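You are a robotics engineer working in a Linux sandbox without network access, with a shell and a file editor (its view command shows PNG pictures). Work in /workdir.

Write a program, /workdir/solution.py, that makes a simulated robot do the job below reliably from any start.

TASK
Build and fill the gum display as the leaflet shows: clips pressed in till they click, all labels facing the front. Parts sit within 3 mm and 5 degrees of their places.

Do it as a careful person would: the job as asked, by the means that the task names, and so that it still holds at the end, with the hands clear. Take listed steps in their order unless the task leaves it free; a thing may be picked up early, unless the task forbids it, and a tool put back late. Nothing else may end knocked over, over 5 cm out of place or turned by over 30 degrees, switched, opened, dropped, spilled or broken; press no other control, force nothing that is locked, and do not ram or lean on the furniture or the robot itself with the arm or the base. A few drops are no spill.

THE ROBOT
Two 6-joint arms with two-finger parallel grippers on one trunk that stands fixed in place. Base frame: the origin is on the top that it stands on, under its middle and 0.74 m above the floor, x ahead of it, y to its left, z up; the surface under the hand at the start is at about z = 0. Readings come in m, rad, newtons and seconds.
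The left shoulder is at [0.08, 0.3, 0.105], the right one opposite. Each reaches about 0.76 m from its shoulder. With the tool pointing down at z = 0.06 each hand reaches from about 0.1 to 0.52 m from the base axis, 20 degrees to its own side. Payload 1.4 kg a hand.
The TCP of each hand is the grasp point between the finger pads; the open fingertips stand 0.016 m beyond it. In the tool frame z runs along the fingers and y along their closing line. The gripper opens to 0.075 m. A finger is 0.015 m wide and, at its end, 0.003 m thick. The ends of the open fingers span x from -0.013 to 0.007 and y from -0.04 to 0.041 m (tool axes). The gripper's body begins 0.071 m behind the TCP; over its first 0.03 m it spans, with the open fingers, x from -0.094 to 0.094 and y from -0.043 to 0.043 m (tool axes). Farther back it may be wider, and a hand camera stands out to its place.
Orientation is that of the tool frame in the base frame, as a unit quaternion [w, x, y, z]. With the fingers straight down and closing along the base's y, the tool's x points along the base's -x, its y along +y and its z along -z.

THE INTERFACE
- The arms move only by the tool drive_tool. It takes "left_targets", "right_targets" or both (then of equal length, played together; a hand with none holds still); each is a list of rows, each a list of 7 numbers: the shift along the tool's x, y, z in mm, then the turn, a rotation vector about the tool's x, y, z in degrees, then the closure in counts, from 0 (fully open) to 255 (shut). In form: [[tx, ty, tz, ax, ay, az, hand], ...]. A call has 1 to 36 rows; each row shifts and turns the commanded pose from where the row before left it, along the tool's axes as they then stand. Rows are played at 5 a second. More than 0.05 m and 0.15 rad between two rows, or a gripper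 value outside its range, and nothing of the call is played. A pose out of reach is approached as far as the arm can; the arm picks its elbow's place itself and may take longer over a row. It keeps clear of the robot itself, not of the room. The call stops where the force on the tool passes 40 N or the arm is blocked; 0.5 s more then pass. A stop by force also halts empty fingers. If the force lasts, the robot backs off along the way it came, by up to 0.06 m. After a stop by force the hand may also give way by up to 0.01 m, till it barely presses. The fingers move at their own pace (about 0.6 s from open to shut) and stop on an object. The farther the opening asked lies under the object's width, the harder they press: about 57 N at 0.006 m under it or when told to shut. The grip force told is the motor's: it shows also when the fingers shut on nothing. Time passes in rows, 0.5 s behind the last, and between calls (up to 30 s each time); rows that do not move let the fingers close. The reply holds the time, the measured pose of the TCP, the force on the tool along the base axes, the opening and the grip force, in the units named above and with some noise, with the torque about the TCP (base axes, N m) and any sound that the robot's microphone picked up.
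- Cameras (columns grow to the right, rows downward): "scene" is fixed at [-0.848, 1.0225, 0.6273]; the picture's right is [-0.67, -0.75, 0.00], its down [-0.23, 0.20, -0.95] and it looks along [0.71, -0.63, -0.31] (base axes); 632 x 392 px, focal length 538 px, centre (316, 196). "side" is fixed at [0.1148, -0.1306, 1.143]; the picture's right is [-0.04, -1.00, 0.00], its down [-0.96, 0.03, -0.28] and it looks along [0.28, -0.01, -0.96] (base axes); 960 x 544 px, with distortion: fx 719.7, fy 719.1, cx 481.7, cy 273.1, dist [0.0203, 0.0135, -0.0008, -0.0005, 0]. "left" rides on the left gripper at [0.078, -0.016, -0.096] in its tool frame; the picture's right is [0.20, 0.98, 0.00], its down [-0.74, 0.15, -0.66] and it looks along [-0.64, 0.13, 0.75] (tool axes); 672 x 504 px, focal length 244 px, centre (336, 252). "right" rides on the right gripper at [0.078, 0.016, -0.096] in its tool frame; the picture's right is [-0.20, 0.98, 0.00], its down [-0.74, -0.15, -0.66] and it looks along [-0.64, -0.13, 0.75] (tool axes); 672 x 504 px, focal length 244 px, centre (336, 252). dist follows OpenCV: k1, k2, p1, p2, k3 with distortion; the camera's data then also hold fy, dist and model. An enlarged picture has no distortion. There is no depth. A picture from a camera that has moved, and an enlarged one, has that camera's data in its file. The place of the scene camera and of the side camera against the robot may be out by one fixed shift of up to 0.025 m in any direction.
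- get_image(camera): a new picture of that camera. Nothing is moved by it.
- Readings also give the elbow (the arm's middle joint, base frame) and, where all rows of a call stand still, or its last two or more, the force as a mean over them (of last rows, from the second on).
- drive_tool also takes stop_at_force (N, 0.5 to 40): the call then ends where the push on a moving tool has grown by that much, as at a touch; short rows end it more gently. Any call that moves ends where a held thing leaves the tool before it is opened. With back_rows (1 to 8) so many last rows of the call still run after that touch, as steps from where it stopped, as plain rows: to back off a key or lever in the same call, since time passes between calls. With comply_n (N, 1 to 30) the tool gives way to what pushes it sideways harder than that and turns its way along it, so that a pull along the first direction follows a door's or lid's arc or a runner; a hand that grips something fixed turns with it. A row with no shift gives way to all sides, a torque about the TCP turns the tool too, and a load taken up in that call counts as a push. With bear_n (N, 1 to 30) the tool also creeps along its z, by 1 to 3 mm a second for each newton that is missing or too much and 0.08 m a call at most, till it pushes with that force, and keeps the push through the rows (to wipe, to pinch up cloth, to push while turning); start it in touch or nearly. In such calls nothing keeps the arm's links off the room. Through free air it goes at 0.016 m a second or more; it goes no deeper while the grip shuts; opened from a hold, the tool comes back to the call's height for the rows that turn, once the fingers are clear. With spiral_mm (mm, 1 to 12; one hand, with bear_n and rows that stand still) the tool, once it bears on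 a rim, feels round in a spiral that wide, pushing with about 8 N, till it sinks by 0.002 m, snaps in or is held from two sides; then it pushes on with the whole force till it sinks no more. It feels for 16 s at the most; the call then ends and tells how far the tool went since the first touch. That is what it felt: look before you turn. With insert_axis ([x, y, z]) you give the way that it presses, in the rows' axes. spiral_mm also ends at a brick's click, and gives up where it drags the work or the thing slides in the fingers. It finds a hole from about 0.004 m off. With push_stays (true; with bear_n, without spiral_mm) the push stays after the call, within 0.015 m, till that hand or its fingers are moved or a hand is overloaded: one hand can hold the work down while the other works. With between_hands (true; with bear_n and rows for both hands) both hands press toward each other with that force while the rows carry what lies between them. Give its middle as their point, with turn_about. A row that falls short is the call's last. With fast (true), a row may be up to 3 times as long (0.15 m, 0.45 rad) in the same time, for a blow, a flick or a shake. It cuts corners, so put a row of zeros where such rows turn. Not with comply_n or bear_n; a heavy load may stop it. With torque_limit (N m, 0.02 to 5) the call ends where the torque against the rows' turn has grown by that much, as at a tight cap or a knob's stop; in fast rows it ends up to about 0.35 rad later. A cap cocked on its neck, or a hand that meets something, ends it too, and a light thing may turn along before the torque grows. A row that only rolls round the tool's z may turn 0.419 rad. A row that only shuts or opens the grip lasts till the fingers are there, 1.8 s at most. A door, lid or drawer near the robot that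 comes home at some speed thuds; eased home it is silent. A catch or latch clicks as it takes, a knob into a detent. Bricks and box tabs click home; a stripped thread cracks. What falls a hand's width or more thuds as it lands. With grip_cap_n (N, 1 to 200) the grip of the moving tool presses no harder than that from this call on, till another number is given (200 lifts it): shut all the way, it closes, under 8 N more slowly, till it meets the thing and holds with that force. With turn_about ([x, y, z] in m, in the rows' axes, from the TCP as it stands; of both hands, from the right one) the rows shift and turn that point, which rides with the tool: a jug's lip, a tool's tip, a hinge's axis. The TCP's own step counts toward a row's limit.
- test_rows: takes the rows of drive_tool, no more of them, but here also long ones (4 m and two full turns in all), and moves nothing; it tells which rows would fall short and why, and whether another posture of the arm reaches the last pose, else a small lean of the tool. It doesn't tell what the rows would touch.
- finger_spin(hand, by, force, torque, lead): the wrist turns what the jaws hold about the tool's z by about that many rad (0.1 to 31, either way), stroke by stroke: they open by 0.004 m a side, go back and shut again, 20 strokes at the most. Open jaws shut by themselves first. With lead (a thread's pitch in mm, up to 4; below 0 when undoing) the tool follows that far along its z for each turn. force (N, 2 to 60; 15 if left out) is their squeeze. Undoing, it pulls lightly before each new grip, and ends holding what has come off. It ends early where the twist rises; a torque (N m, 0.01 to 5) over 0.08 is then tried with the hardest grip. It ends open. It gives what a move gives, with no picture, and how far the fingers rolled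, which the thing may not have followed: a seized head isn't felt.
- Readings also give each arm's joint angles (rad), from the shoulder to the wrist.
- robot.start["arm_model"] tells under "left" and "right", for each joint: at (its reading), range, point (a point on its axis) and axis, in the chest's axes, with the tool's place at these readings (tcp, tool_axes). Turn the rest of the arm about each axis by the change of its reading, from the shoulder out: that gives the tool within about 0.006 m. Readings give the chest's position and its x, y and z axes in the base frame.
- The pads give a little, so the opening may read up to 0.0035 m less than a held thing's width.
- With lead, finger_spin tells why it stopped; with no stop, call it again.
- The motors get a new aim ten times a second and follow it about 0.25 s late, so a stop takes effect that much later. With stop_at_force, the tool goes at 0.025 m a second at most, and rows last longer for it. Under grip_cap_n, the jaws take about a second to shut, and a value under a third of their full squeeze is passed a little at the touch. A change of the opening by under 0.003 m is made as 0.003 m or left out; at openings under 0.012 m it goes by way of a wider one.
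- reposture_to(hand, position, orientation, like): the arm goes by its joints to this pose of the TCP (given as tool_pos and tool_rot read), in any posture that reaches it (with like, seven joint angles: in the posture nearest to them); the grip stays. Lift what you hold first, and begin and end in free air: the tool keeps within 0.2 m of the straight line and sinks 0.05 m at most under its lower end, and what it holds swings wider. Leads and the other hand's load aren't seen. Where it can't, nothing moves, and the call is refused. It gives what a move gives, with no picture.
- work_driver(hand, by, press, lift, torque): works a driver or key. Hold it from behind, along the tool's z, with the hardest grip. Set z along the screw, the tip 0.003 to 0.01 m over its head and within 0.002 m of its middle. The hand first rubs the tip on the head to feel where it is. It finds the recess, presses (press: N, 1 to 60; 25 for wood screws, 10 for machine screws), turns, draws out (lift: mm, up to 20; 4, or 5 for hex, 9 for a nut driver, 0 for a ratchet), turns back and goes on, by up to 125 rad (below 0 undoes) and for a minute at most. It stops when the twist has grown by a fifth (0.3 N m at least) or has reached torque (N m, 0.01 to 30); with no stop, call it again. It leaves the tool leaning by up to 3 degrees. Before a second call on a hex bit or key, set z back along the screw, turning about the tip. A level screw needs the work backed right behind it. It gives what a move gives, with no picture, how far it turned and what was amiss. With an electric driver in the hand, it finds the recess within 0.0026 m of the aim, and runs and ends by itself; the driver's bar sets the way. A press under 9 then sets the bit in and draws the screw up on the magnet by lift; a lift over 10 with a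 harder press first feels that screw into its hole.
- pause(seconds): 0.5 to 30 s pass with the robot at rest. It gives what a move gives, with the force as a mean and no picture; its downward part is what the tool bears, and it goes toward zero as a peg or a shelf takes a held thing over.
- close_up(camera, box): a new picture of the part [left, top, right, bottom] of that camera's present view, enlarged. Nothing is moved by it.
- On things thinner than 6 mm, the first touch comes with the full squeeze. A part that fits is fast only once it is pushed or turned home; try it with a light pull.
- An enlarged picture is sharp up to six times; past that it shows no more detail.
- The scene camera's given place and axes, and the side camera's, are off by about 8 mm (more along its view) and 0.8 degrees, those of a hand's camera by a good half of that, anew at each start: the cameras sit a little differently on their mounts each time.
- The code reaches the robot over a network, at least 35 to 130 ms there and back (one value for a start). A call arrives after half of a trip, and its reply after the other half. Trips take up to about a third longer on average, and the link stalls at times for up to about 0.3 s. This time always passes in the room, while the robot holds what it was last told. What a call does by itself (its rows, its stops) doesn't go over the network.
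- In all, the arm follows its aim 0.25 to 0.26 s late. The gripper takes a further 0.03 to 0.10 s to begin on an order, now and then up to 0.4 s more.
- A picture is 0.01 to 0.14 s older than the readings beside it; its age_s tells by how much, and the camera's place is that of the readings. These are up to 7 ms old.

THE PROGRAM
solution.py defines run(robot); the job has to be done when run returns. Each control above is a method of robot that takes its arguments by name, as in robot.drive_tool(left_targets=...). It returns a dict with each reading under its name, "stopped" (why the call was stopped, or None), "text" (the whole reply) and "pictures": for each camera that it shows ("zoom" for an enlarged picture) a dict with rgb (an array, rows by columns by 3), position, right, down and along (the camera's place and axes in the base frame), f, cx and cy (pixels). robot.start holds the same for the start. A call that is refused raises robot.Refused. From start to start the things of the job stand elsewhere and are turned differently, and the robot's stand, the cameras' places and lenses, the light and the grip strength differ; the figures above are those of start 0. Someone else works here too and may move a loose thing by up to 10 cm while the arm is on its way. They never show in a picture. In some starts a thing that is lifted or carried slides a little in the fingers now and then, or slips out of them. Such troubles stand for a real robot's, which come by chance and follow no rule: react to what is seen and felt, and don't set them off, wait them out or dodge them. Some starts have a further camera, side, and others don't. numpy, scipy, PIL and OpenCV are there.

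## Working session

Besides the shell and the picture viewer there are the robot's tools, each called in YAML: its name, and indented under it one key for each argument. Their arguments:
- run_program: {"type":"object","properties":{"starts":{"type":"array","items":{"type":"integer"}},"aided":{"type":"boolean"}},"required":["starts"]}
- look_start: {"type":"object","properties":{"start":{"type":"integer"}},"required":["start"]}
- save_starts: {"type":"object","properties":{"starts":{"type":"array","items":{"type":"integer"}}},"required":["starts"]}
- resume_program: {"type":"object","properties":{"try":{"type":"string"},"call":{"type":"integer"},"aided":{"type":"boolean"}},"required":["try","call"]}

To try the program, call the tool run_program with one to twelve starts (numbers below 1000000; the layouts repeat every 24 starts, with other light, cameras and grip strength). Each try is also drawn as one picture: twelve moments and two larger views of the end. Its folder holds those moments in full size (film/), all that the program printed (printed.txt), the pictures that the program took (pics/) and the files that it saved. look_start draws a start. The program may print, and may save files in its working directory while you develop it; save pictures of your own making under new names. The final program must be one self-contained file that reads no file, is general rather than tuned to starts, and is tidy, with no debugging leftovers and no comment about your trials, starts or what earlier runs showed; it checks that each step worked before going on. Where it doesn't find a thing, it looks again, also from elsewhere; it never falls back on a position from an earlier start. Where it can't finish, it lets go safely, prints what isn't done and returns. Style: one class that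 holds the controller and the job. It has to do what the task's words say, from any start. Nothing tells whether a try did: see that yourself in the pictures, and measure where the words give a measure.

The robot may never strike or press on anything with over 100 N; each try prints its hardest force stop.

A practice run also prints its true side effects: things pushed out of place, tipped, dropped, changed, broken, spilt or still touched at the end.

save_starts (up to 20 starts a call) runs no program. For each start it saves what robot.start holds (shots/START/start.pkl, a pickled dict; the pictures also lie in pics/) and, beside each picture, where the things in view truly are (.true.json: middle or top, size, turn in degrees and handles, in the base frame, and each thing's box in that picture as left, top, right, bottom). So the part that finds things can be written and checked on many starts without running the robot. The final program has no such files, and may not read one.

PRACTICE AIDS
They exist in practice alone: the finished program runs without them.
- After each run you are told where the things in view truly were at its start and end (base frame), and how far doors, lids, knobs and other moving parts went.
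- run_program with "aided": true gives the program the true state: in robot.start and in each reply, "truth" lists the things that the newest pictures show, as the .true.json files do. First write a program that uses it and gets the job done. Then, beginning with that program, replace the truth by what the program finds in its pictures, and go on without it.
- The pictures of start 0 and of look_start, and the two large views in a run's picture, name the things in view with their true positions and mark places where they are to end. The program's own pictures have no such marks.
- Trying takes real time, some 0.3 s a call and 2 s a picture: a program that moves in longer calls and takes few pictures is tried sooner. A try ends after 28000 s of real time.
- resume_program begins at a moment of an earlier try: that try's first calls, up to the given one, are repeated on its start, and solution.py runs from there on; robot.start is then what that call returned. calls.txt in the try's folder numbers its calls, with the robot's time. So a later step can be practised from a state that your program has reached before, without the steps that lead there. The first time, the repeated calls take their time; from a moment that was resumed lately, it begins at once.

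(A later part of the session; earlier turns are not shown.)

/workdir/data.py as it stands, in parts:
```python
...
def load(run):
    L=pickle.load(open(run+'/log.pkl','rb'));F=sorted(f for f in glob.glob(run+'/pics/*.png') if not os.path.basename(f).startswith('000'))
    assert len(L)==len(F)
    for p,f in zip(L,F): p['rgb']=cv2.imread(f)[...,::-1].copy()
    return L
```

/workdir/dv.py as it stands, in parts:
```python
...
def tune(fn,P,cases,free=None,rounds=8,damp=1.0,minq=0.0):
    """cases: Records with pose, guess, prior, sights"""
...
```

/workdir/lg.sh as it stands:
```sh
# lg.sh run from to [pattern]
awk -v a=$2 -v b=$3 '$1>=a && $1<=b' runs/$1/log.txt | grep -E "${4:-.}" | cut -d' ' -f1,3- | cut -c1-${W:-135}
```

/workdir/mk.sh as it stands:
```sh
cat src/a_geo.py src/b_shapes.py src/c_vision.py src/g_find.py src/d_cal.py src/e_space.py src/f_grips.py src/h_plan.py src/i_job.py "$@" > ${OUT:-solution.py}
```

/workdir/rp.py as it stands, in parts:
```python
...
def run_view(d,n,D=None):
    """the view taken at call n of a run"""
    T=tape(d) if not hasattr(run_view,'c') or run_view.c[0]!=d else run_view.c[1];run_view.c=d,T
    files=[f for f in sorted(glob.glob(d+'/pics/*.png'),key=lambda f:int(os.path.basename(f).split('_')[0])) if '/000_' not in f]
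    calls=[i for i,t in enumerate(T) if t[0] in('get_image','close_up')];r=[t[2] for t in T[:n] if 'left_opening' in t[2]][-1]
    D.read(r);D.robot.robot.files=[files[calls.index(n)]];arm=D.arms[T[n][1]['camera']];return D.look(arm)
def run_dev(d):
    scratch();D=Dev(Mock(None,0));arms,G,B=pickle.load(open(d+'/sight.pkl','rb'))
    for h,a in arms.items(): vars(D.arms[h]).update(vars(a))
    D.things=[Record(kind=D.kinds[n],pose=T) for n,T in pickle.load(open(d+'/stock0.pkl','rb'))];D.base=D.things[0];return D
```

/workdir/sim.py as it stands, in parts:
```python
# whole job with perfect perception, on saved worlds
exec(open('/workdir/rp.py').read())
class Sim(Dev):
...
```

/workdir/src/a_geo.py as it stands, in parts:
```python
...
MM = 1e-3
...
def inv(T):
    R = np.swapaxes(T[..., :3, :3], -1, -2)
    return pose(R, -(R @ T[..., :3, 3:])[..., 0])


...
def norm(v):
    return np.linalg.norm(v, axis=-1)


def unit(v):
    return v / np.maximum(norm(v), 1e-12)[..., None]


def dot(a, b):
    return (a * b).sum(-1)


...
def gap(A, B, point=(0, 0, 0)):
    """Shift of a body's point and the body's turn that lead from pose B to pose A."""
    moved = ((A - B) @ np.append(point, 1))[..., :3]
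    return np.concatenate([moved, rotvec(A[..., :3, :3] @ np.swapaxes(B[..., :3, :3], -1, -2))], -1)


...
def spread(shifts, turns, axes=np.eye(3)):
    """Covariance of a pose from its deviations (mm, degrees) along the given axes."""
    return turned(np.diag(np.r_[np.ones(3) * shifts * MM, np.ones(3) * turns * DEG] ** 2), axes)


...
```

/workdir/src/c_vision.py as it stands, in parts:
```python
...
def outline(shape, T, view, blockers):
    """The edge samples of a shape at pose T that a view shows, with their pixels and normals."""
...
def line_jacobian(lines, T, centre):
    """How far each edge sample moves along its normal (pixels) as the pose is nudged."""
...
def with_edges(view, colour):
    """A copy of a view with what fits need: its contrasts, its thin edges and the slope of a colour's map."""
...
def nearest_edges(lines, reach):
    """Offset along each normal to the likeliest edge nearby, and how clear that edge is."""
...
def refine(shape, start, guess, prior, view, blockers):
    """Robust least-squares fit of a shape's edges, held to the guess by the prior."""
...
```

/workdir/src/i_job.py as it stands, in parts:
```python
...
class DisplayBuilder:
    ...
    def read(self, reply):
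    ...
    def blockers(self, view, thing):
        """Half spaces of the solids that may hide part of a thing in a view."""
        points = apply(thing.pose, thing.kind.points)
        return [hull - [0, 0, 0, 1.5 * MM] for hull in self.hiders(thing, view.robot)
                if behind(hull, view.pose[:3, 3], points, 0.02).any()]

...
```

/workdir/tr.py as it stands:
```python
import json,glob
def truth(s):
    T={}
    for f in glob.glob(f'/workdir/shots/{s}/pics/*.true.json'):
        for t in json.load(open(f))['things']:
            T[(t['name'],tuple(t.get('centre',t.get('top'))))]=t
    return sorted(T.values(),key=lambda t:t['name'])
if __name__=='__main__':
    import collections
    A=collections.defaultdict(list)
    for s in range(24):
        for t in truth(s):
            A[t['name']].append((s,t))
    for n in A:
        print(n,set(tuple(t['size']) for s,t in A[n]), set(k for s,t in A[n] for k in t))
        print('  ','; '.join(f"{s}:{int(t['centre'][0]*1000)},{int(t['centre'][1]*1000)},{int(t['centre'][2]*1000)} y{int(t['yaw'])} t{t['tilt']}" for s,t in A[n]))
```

View /workdir/v/a.jpg

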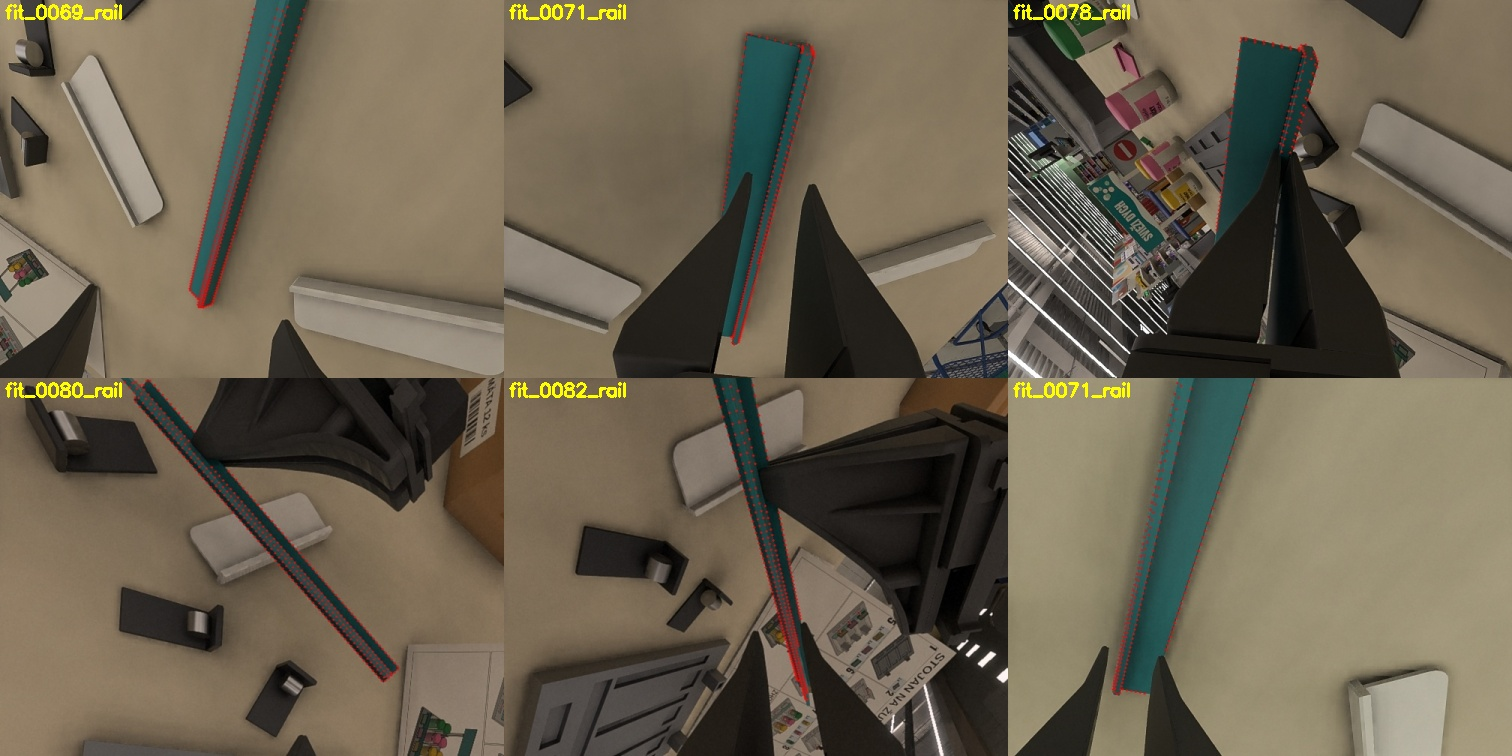

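```bash
cd /workdir && cat >> rp.py <<'E'
def fits_of(d):
    f=open(d+'/fits.pkl','rb');T=[]
    while True:
        try: T.append(pickle.load(f))
        except EOFError: return T
def replay_fit(d,D,rec):
    """view and thing (at the pose expected) of a recorded fit"""
    n,name,guess,found,q,others=rec
    D.things=[Record(kind=D.kinds[m],pose=T) for m,T in others];t=Record(kind=D.kinds[name],pose=guess);D.things.append(t)
    D.base=[x for x in D.things if x.kind.name=='base'][0]
    return run_view(d,n,D),t
E
cat > tune.py <<'E'
# shape tuning: tune.py kind runs...
exec(open('/workdir/rp.py').read())
name=sys.argv[1];H=g=0;cnt=0
for d in sys.argv[2:]:
    d='/workdir/'+d;D=run_dev(d);last=None
    for rec in fits_of(d):
        if not rec[1].endswith(name) or rec[4]<.72 or rec[0]<=64 and name!='base' or rec[0]<43: continue
        if last is not None and norm(gap(rec[3],last))<.02 and np.random.rand()<.7: continue
        last=rec[3];v,t=replay_fit(d,D,rec);t.pose=rec[3];sh=t.kind.shape;bl=D.blockers(v,t);v=with_edges(v,'dark' if name=='base' else t.kind.colour)
        T=refine(sh,t.pose,t.pose,spread(3,2),v,bl).pose;L=outline(sh,T,v,bl)
        if len(L.points)<30: continue
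        J=line_jacobian(L,T,sh.centre);off,cl=nearest_edges(L,2);P=L.points*1e3;S=J[:,:3]@T[:3,:3]*MM;cols=[];names=[];C=sh.corners*1e3
        if name=='pot':
            r=norm(P[:,:2]);Sr=dot(S[:,:2],unit(P[:,:2]));lab=(P[:,2]>21)&(P[:,2]<55.3)&~L.rim
            for a,b in((-1,.2),(.2,1),(1,2),(2,3.1),(3.1,55.6),(55.6,56),(59.6,59.8),(59.8,75.2),(75.2,77)):
                m=(P[:,2]>a)&(P[:,2]<=b)&~lab;cols+=[m*Sr,m*S[:,2]];names+=['r%g'%b,'z%g'%b]
            cols+=[lab*(P[:,2]<26.1)*S[:,2],lab*(P[:,2]>55.1)*S[:,2],lab*np.sign(P[:,0]*P[:,1])*-dot(S,np.cross(Z,unit(P*[1,1,0])))];names+=['lablow','labhigh','labwide']
        else:
            for ax in range(3):
                sym=ax==0 or ax==1 and name in('rail','divider');f=abs if sym else (lambda x:x)
                vals,n=np.unique(f(sh.edges[:,ax]*1e3).round(2),return_counts=True)
                for c in (np.unique(f(C[:,ax]).round(2)) if name!='base' else vals[n>25]):
                    cols.append((abs(f(P[:,ax])-c)<.02)*S[:,ax]*(np.sign(P[:,ax]) if sym else 1));names.append('xyz'[ax]+'%g'%c)
        cols.append(L.rim*1.);names.append('rimpx')
        A=np.array(cols).T;sc=np.maximum(.8,.3*norm(S));w=cl/(1+(off/sc)**2)/sc**2/6
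        K=np.linalg.inv(J.T@(J*w[:,None])+np.linalg.inv(spread(3,2)));B=A.T@(J*w[:,None])
        H=H+A.T@(A*w[:,None])-B@K@B.T;g=g+A.T@(w*off)-B@K@(J.T@(w*off));cnt+=1
Cv=np.linalg.inv(H+np.eye(len(H))/.3**2);x=Cv@g
print(name,cnt,*['%s:%+.2f(%.2f)'%a for a in zip(names,x,np.sqrt(np.diag(Cv)))])
E
(python tune.py rail runs/023_* ; python tune.py pot runs/023_start{1,2,3,4,5,7,10,18}) & (python tune.py sign runs/023_*; python tune.py base runs/023_start{1,2,3,4,5,7}); wait
```

```text
sign 105 x61:-0.09(0.08) x71:-0.06(0.09) x95:-0.36(0.12) y-5:+0.04(0.12) y-2:+0.09(0.12) y-1.6:-0.18(0.12) y2:-0.03(0.12) y5:+0.02(0.13) z0:+0.13(0.23) z112:-0.14(0.05) z170:+0.29(0.07) rimpx:+0.02(0.03)
rail 170 x104.8:+0.09(0.19) x106:+0.04(0.14) y1.25:+0.10(0.01) y5.8:-0.01(0.05) y7:-0.00(0.02) z0:-0.00(0.14) z1.2:-0.02(0.14) z4.8:+0.02(0.14) z26:+0.01(0.14) rimpx:-0.08(0.04)
base 64 x25.45:+0.06(0.03) x40.55:-0.03(0.03) x56.6:+0.09(0.06) x75.4:-0.04(0.06) x91.45:+0.11(0.05) x106.55:-0.06(0.05) x118:-0.03(0.05) y-106:+0.01(0.07) y-97.55:-0.00(0.07) y-82.45:-0.13(0.06) y-69.55:-0.04(0.06) y-54.45:-0.10(0.06) y46.45:+0.02(0.07) y71.55:-0.06(0.06) y82.6:+0.13(0.07) y101.4:+0.04(0.08) y106:-0.02(0.07) z0:+0.45(0.19) z9.3:-0.02(0.15) z14:-0.17(0.15) z38:-0.16(0.15) rimpx:+0.04(0.02)
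pot 130 r0.2:+0.00(0.30) z0.2:+0.00(0.30) r1:-0.02(0.26) z1:+0.03(0.25) r2:-0.12(0.12) z2:+0.05(0.21) r3.1:-0.17(0.07) z3.1:+0.10(0.26) r55.6:-0.05(0.05) z55.6:-0.00(0.30) r56:-0.07(0.08) z56:-0.01(0.28) r59.8:-0.05(0.06) z59.8:-0.17(0.14) r75.2:-0.06(0.06) z75.2:+0.00(0.30) r77:-0.12(0.06) z77:-0.01(0.13) lablow:+0.15(0.13) labhigh:+0.23(0.13) labwide:-0.08(0.03) rimpx:-0.10(0.21)
```

```bash
cd /workdir && sh lg.sh 023_start7 200 222; sh lg.sh 023_start18 222 236; sh lg.sh 023_start1 190 205; sh lg.sh 023_start8 146 320 "GAUGE|settle|TROU|!!|plan" | head -50; sh lg.sh 023_start8 300 345 | cut -c1-200
```

```text
201    fit r mint pot q0.90 [-1.3 0.3 -0.7 -0.1 -0.4 0.2] sd [0.2 0.0 0.1 0.1 0.2 0.5]
202    fit r base q0.90 [0.0 0.7 0.7 -0.1 0.1 0.1] sd [0.1 0.0 0.1 0.0 0.0 0.0]
202    rel r [-65.7 -31.7 12.6 0.4 -0.0 0.1] sd [0.2 0.4 0.5 0.5 0.3 1.1] 
202   CHECK mint pot 0.52 True
202 DONE mint pot
202 PLACE sign (0,92,14 y0 t0) cpu 154
202  plan sign (393,-663,4 y-176 t0) right tip(63,0,132) dir[-0.7  0.  -0.7] w3 pass (412,-8,63 y-97 t21) cost 14.6 0.0s
205    fit r sign q0.93 [0.8 2.4 0.3 1.9 0.5 -0.2] sd [0.3 0.1 0.5 0.0 0.1 0.0]
205  plan sign (393,-658,4 y-176 t1) right tip(62,0,133) dir[-0.7  0.  -0.7] w3 pass (391,100,137 y-74 t34) cost 14.6 0.1s
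205  grasp right tip(62,0,133) dir[-0.7  0.  -0.7] w3
207    fit r sign q0.82 [-1.4 -0.6 -2.0 -0.2 0.1 -0.1] sd [0.7 0.1 1.0 0.0 0.3 0.0]
210   settle 2 [-0.4 0.8 -0.6 0.1 -0.1 -0.1]
211   shut right 3.1 55.2
213    fit r sign q0.84 [-1.3 0.5 -7.4 -1.1 0.3 0.2] sd [0.5 0.2 0.8 0.1 0.4 0.1]
213  plan sign (387,-658,24 y-176 t2) right tip(61,0,135) dir[-0.7 -0.  -0.7] w3 pass (391,100,137 y-74 t34) cost 14.0 0.1s
214   !! stopped in row 8 (right hand): the force on the tool passed its limit at 40 N (the readings are from after the stop); the comm
214   text stops so far: 1, the hardest at 40 N stopped in row 8 (right hand): the force on the tool passed its limit at 40 N (the read
215   text stops so far: 1, the hardest at 40 N
215 TROUBLE the right arm was stopped: stopped in row 8 (right hand): the force on the tool passed its limit at 40 N (the readings are 
217    fit r sign q0.85 [2.2 -0.1 0.3 0.1 -0.1 -0.6] sd [0.2 0.1 0.5 0.0 0.2 0.1]
224    fit r sign q0.90 [-2.3 -0.6 1.0 -0.0 0.1 -0.0] sd [0.1 0.1 0.3 0.1 0.0 0.0]
224  plan sign (454,-611,4 y-172 t0) right tip(63,0,132) dir[-0.7  0.  -0.7] w3 pass (452,148,178 y-47 t69) cost 12.7 0.1s
224  grasp right tip(63,0,132) dir[-0.7  0.  -0.7] w3
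226    fit r sign q0.89 [-1.0 0.5 2.0 -0.4 0.2 0.1] sd [0.8 0.1 0.6 0.0 0.3 0.0]
230   settle 3 [0.4 0.5 -0.3 0.0 0.0 -0.1]
231   shut right 3.2 53.2
233    fit r sign q0.71 [1.1 0.3 -5.8 -0.2 -0.5 0.1] sd [0.9 0.0 0.4 0.0 0.2 0.0]
233  plan sign (451,-610,36 y-172 t0) right tip(63,0,132) dir[-0.7  0.  -0.7] w3 pass (452,148,178 y-47 t69) cost 12.2 0.1s
234   !! stopped in row 7 (right hand): the force on the tool passed its limit at 47 N (the readings are from after the stop); the comm
234   text stops so far: 1, the hardest at 47 N stopped in row 7 (right hand): the force on the tool passed its limit at 47 N (the read
235   text stops so far: 1, the hardest at 47 N
235 TROUBLE the right arm was stopped: stopped in row 7 (right hand): the force on the tool passed its limit at 47 N (the readings are 
191    fit r sign q0.88 [-1.1 0.5 3.7 -0.4 -0.6 0.1] sd [0.6 0.1 0.6 0.1 0.2 0.0]
195   settle 3 [-0.3 0.6 -0.1 0.1 -0.1 -0.1]
196   shut right 3.3 51.0
198    fit r sign q0.82 [0.6 0.4 -0.4 0.0 0.2 0.1] sd [0.3 0.1 0.3 0.0 0.1 0.0]
198  plan sign (442,-517,38 y-166 t0) right tip(20,0,133) dir[-0.5  0.  -0.9] w3 pass (452,80,141 y-70 t39) cost 7.6 0.1s
200    fit r sign q0.87 [-0.4 0.7 0.6 0.4 -0.2 0.2] sd [0.1 0.3 0.2 0.1 0.0 0.1]
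202    fit l sign q0.60 [-14.0 2.9 5.2 -2.0 2.6 1.9] sd [1.4 0.5 2.2 0.4 0.1 0.2]
202    fit l sign q0.73 [11.1 24.0 -39.9 -5.7 1.7 -0.7] sd [1.1 0.3 1.6 0.4 0.1 0.2]
202  grasp left tip(-61,0,134) dir[ 0.9  0.  -0.5] w3
204    fit l sign q0.49 [3.1 -3.6 -1.1 0.5 -3.0 2.8] sd [1.1 2.0 0.6 0.2 0.1 0.2]
204    fit l sign q0.50 [-2.3 3.1 6.0 6.6 0.4 5.9] sd [0.5 1.0 0.4 0.3 0.1 0.2]
204 TROUBLE the sign is not where it should be advance hand_over grasp
151   GAUGE H [-0.0 -0.0 1.5] maxxy 0.0 maxz 1.7 doubt 0.7
154   !! None snap
157  plan mint pot (596,-403,0 y0 t0) right tip(2,-1,61) dir[ 0.4 -0.2 -0.9] w45 seat (-66,19,14 y180 t0) cost 1.0 0.2s
157  plan mint pot (181,-328,0 y0 t0) right tip(0,0,61) dir[ 0.1 -0.2 -1. ] w45 seat (-66,19,14 y180 t0) cost 1.4 0.2s
162  plan mint pot (598,-406,0 y145 t0) right tip(-1,-1,61) dir[-0.4 -0.4 -0.9] w45 seat (-66,19,14 y180 t0) cost 1.0 0.2s
169   settle 4 [-1.0 0.2 -4.6 0.2 0.4 0.1]
172  plan mint pot (595,-404,31 y146 t0) right tip(-1,-1,56) dir[-0.3 -0.3 -0.9] w45 seat (-66,19,14 y180 t0) cost 0.6 0.3s
175   GAUGE - [2.3 -13.0 40.8] maxxy 13.4 maxz 41.0 doubt 0.7
178   GAUGE - [-2.2 -3.1 6.1] maxxy 3.9 maxz 6.3 doubt 0.7
181   settle 3 [-0.5 0.0 -0.9 0.1 0.3 -0.1]
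184   GAUGE - [-0.5 0.4 2.2] maxxy 0.7 maxz 2.3 doubt 0.6
190   GAUGE H [0.8 -0.1 9.4] maxxy 0.9 maxz 9.6 doubt 0.5
191   settle 1 [0.1 -0.3 0.4 -0.1 -0.2 -0.2]
196   GAUGE H [0.2 0.9 2.8] maxxy 1.0 maxz 3.0 doubt 0.7
202   GAUGE H [0.1 -1.2 8.9] maxxy 1.2 maxz 9.3 doubt 0.5
203   settle 1 [-0.5 -0.3 -0.3 0.0 0.0 -0.0]
208   GAUGE H [0.3 1.2 1.9] maxxy 1.3 maxz 2.3 doubt 0.4
213   GAUGE H [0.6 -0.1 9.4] maxxy 0.7 maxz 9.7 doubt 0.5
216   settle 3 [0.5 0.1 0.3 0.0 -0.0 -0.1]
221   GAUGE H [-1.1 0.4 2.3] maxxy 1.2 maxz 2.4 doubt 0.6
226   GAUGE H [1.3 0.5 10.1] maxxy 1.4 maxz 10.2 doubt 0.5
231   settle 5 [-0.1 0.1 -0.2 0.0 0.0 -0.0]
236   GAUGE H [-0.1 -0.0 2.7] maxxy 0.2 maxz 2.8 doubt 0.5
242   GAUGE H [-0.0 0.6 7.8] maxxy 0.8 maxz 8.3 doubt 0.5
245   settle 3 [0.2 -0.5 0.2 0.1 0.1 -0.1]
250   GAUGE H [0.6 0.8 1.9] maxxy 1.0 maxz 2.0 doubt 0.5
255   GAUGE H [-0.9 -0.2 8.9] maxxy 1.0 maxz 9.1 doubt 0.5
257   settle 2 [-0.2 0.1 0.2 0.1 -0.0 0.1]
262   GAUGE H [-1.3 -0.3 1.9] maxxy 1.5 maxz 2.0 doubt 0.5
267   GAUGE H [0.6 -0.5 8.4] maxxy 0.8 maxz 8.5 doubt 0.5
272   settle 5 [-0.5 0.1 0.2 0.0 0.1 0.0]
277   GAUGE H [0.4 0.9 1.8] maxxy 1.0 maxz 2.1 doubt 0.5
283   GAUGE H [-1.9 -0.2 9.6] maxxy 2.0 maxz 9.9 doubt 0.6
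285   settle 2 [0.2 0.2 0.6 0.2 0.1 -0.1]
290   GAUGE H [1.0 0.6 1.9] maxxy 1.2 maxz 1.9 doubt 0.5
290 TROUBLE the mint pot does not go into its place advance seat
304  plan mint pot (461,31,0 y150 t0) right tip(0,-2,61) dir[-0.1 -0.5 -0.9] w45 seat (-66,19,14 y180 t0) cost 0.9 0.2s
304  plan mint pot (181,-328,0 y0 t0) right tip(0,0,61) dir[ 0.1 -0.2 -1. ] w45 seat (-66,19,14 y180 t0) cost 1.4 0.2s
307  plan mint pot (462,31,-1 y150 t0) right tip(0,-2,61) dir[-0.1 -0.5 -0.9] w45 seat (-66,19,14 y180 t0) cost 0.9 0.2s
312   settle 2 [0.1 0.5 -0.0 -0.1 -0.1 0.1]
315  plan mint pot (465,33,30 y150 t0) right tip(0,-3,61) dir[-0.1 -0.5 -0.9] w45 seat (-66,19,14 y180 t0) cost 0.6 0.2s
316   !! stopped in row 5 (right hand): the held thing left the tool; the commanded pose is now the measured one None
317 TROUBLE the right arm was stopped: stopped in row 5 (right hand): the held thing left the tool; the commanded pose is now the measu
304    fit r base q0.91 [-1.0 -0.2 -0.1 -0.0 -0.0 -0.1] sd [0.1 0.1 0.2 0.1 0.1 0.0]
304 PLACE mint pot (-66,19,14 y0 t0) cpu 191
304  plan mint pot (461,31,0 y150 t0) right tip(0,-2,61) dir[-0.1 -0.5 -0.9] w45 seat (-66,19,14 y180 t0) cost 0.9 0.2s
304  plan mint pot (181,-328,0 y0 t0) right tip(0,0,61) dir[ 0.1 -0.2 -1. ] w45 seat (-66,19,14 y180 t0) cost 1.4 0.2s
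307    fit r mint pot q0.89 [0.8 0.4 -1.2 0.2 0.1 0.9] sd [0.1 0.1 0.2 0.1 0.1 0.5]
307  plan mint pot (462,31,-1 y150 t0) right tip(0,-2,61) dir[-0.1 -0.5 -0.9] w45 seat (-66,19,14 y180 t0) cost 0.9 0.2s
307  grasp right tip(0,-2,61) dir[-0.1 -0.5 -0.9] w45
309    fit r mint pot q0.88 [1.1 0.4 -0.0 0.1 -0.4 -1.1] sd [0.1 0.1 0.2 0.1 0.2 0.3]
312   settle 2 [0.1 0.5 -0.0 -0.1 -0.1 0.1]
313   shut right 44.5 56.2
315    fit r mint pot q0.81 [-1.4 -1.5 0.5 0.5 -0.3 -0.7] sd [0.1 0.1 0.1 0.2 0.2 0.3]
315  plan mint pot (465,33,30 y150 t0) right tip(0,-3,61) dir[-0.1 -0.5 -0.9] w45 seat (-66,19,14 y180 t0) cost 0.6 0.2s
316   !! stopped in row 5 (right hand): the held thing left the tool; the commanded pose is now the measured one None
316   text stopped in row 5 (right hand): the held thing left the tool; the commanded pose is now the measured one
317 TROUBLE the right arm was stopped: stopped in row 5 (right hand): the held thing left the tool; the commanded pose is now the measu
324    fit r base q0.89 [-0.9 -0.2 0.2 0.0 -0.0 0.1] sd [0.1 0.1 0.2 0.1 0.1 0.0]
324 PLACE mint pot (-66,19,14 y0 t0) cpu 194
324  plan mint pot (450,-120,0 y0 t0) right tip(1,2,61) dir[ 0.3  0.4 -0.9] w45 seat (-66,19,14 y0 t0) cost 0.9 0.2s
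327    fit r mint pot q0.31 [-6.7 -1.2 -1.7 -0.2 -0.2 -20.7] sd [0.3 0.1 0.4 0.2 0.3 0.4]
330    fit r mint pot q0.28 [3.5 10.7 2.0 2.2 0.2 90.7] sd [0.1 0.4 0.4 0.6 0.2 0.4]
333    fit r mint pot q0.28 [-4.4 -5.1 1.5 -1.0 -0.5 -26.9] sd [0.3 0.2 0.6 0.2 0.3 0.4]
333 TROUBLE the mint pot is not where it was advance inspect
337    fit r base q0.94 [0.9 -0.0 0.2 0.0 -0.1 -0.1] sd [0.1 0.1 0.1 0.1 0.1 0.0]
337 PLACE mint pot (-66,-30,14 y0 t0) cpu 197
337  plan mint pot (181,-328,0 y0 t0) right tip(0,0,61) dir[ 0.  0. -1.] w45 seat (-66,-30,14 y180 t0) cost 1.3 0.2s
340    fit r mint pot q0.81 [-0.6 1.2 -1.9 -0.7 -0.4 -13.0] sd [0.1 0.1 0.3 0.1 0.1 0.2]
340  plan mint pot (181,-331,-1 y-13 t0) right tip(0,0,61) dir[ 0.  0. -1.] w45 seat (-66,-30,14 y180 t0) cost 1.3 0.3s
340  grasp right tip(0,0,61) dir[ 0.  0. -1.] w45
342    fit r mint pot q0.31 [-1.9 -9.3 -1.5 0.9 -1.1 1.7] sd [0.2 0.1 0.5 0.2 0.3 0.4]
342    fit r mint pot q0.35 [-2.1 -9.4 3.6 -2.0 -5.9 15.3] sd [0.2 0.1 0.6 0.2 0.3 0.8]
342 TROUBLE the mint pot is not where it should be advance grasp
```

```bash
cd /workdir && wc -l src/*.py && cat mk.sh ed.py
```

```text
   206 src/a_geo.py
   209 src/b_shapes.py
   272 src/c_vision.py
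    76 src/d_cal.py
    29 src/dev.py
    40 src/e1.py
    18 src/e2.py
    18 src/e3.py
   193 src/e_space.py
   128 src/f_grips.py
    90 src/g_find.py
    74 src/h_plan.py
   752 src/i_job.py
    47 src/kin.py
     2 src/r_all.py
     2 src/r_survey.py
    25 src/vis0.py
     9 src/x1.py
    53 src/x2.py
    23 src/x3.py
    86 src/x_exp.py
    83 src/z_dev.py
  2435 total
cat src/a_geo.py src/b_shapes.py src/c_vision.py src/g_find.py src/d_cal.py src/e_space.py src/f_grips.py src/h_plan.py src/i_job.py "$@" > ${OUT:-solution.py}
def sub(f,*pairs):
    s=open('/workdir/src/'+f+'.py').read()
    for a,b in zip(pairs[::2],pairs[1::2]):
        assert s.count(a)==1,(f,s.count(a),a)
        s=s.replace(a,b)
    open('/workdir/src/'+f+'.py','w').write(s)
def setdef(f,new,after=None):
    """replace (or insert after another) a def by name"""
    import re
    s=open('/workdir/src/'+f+'.py').read();new=new.strip('\n')+'\n'
    ind,name=re.match(r'( *)def (\w+)',new).groups()
    def span(name):
        m=re.search(r'^'+ind+r'def '+name+r'\(.*\n(?:(?:\n)*'+ind+r' +\S.*\n)+',s,re.M);return m and m.span()
    if after: a=b=span(after)[1];new=('\n' if ind else '\n\n')+new
    else: a,b=span(name)
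    open('/workdir/src/'+f+'.py','w').write(s[:a]+new+s[b:])
def deldef(f,name,ind=''):
    import re
    s=open('/workdir/src/'+f+'.py').read()
    s,n=re.subn(r'^'+ind+r'def '+name+r'\(.*\n(?:(?:\n)*'+ind+r' +\S.*\n)+\n*','',s,flags=re.M);assert n==1
    open('/workdir/src/'+f+'.py','w').write(s)
```

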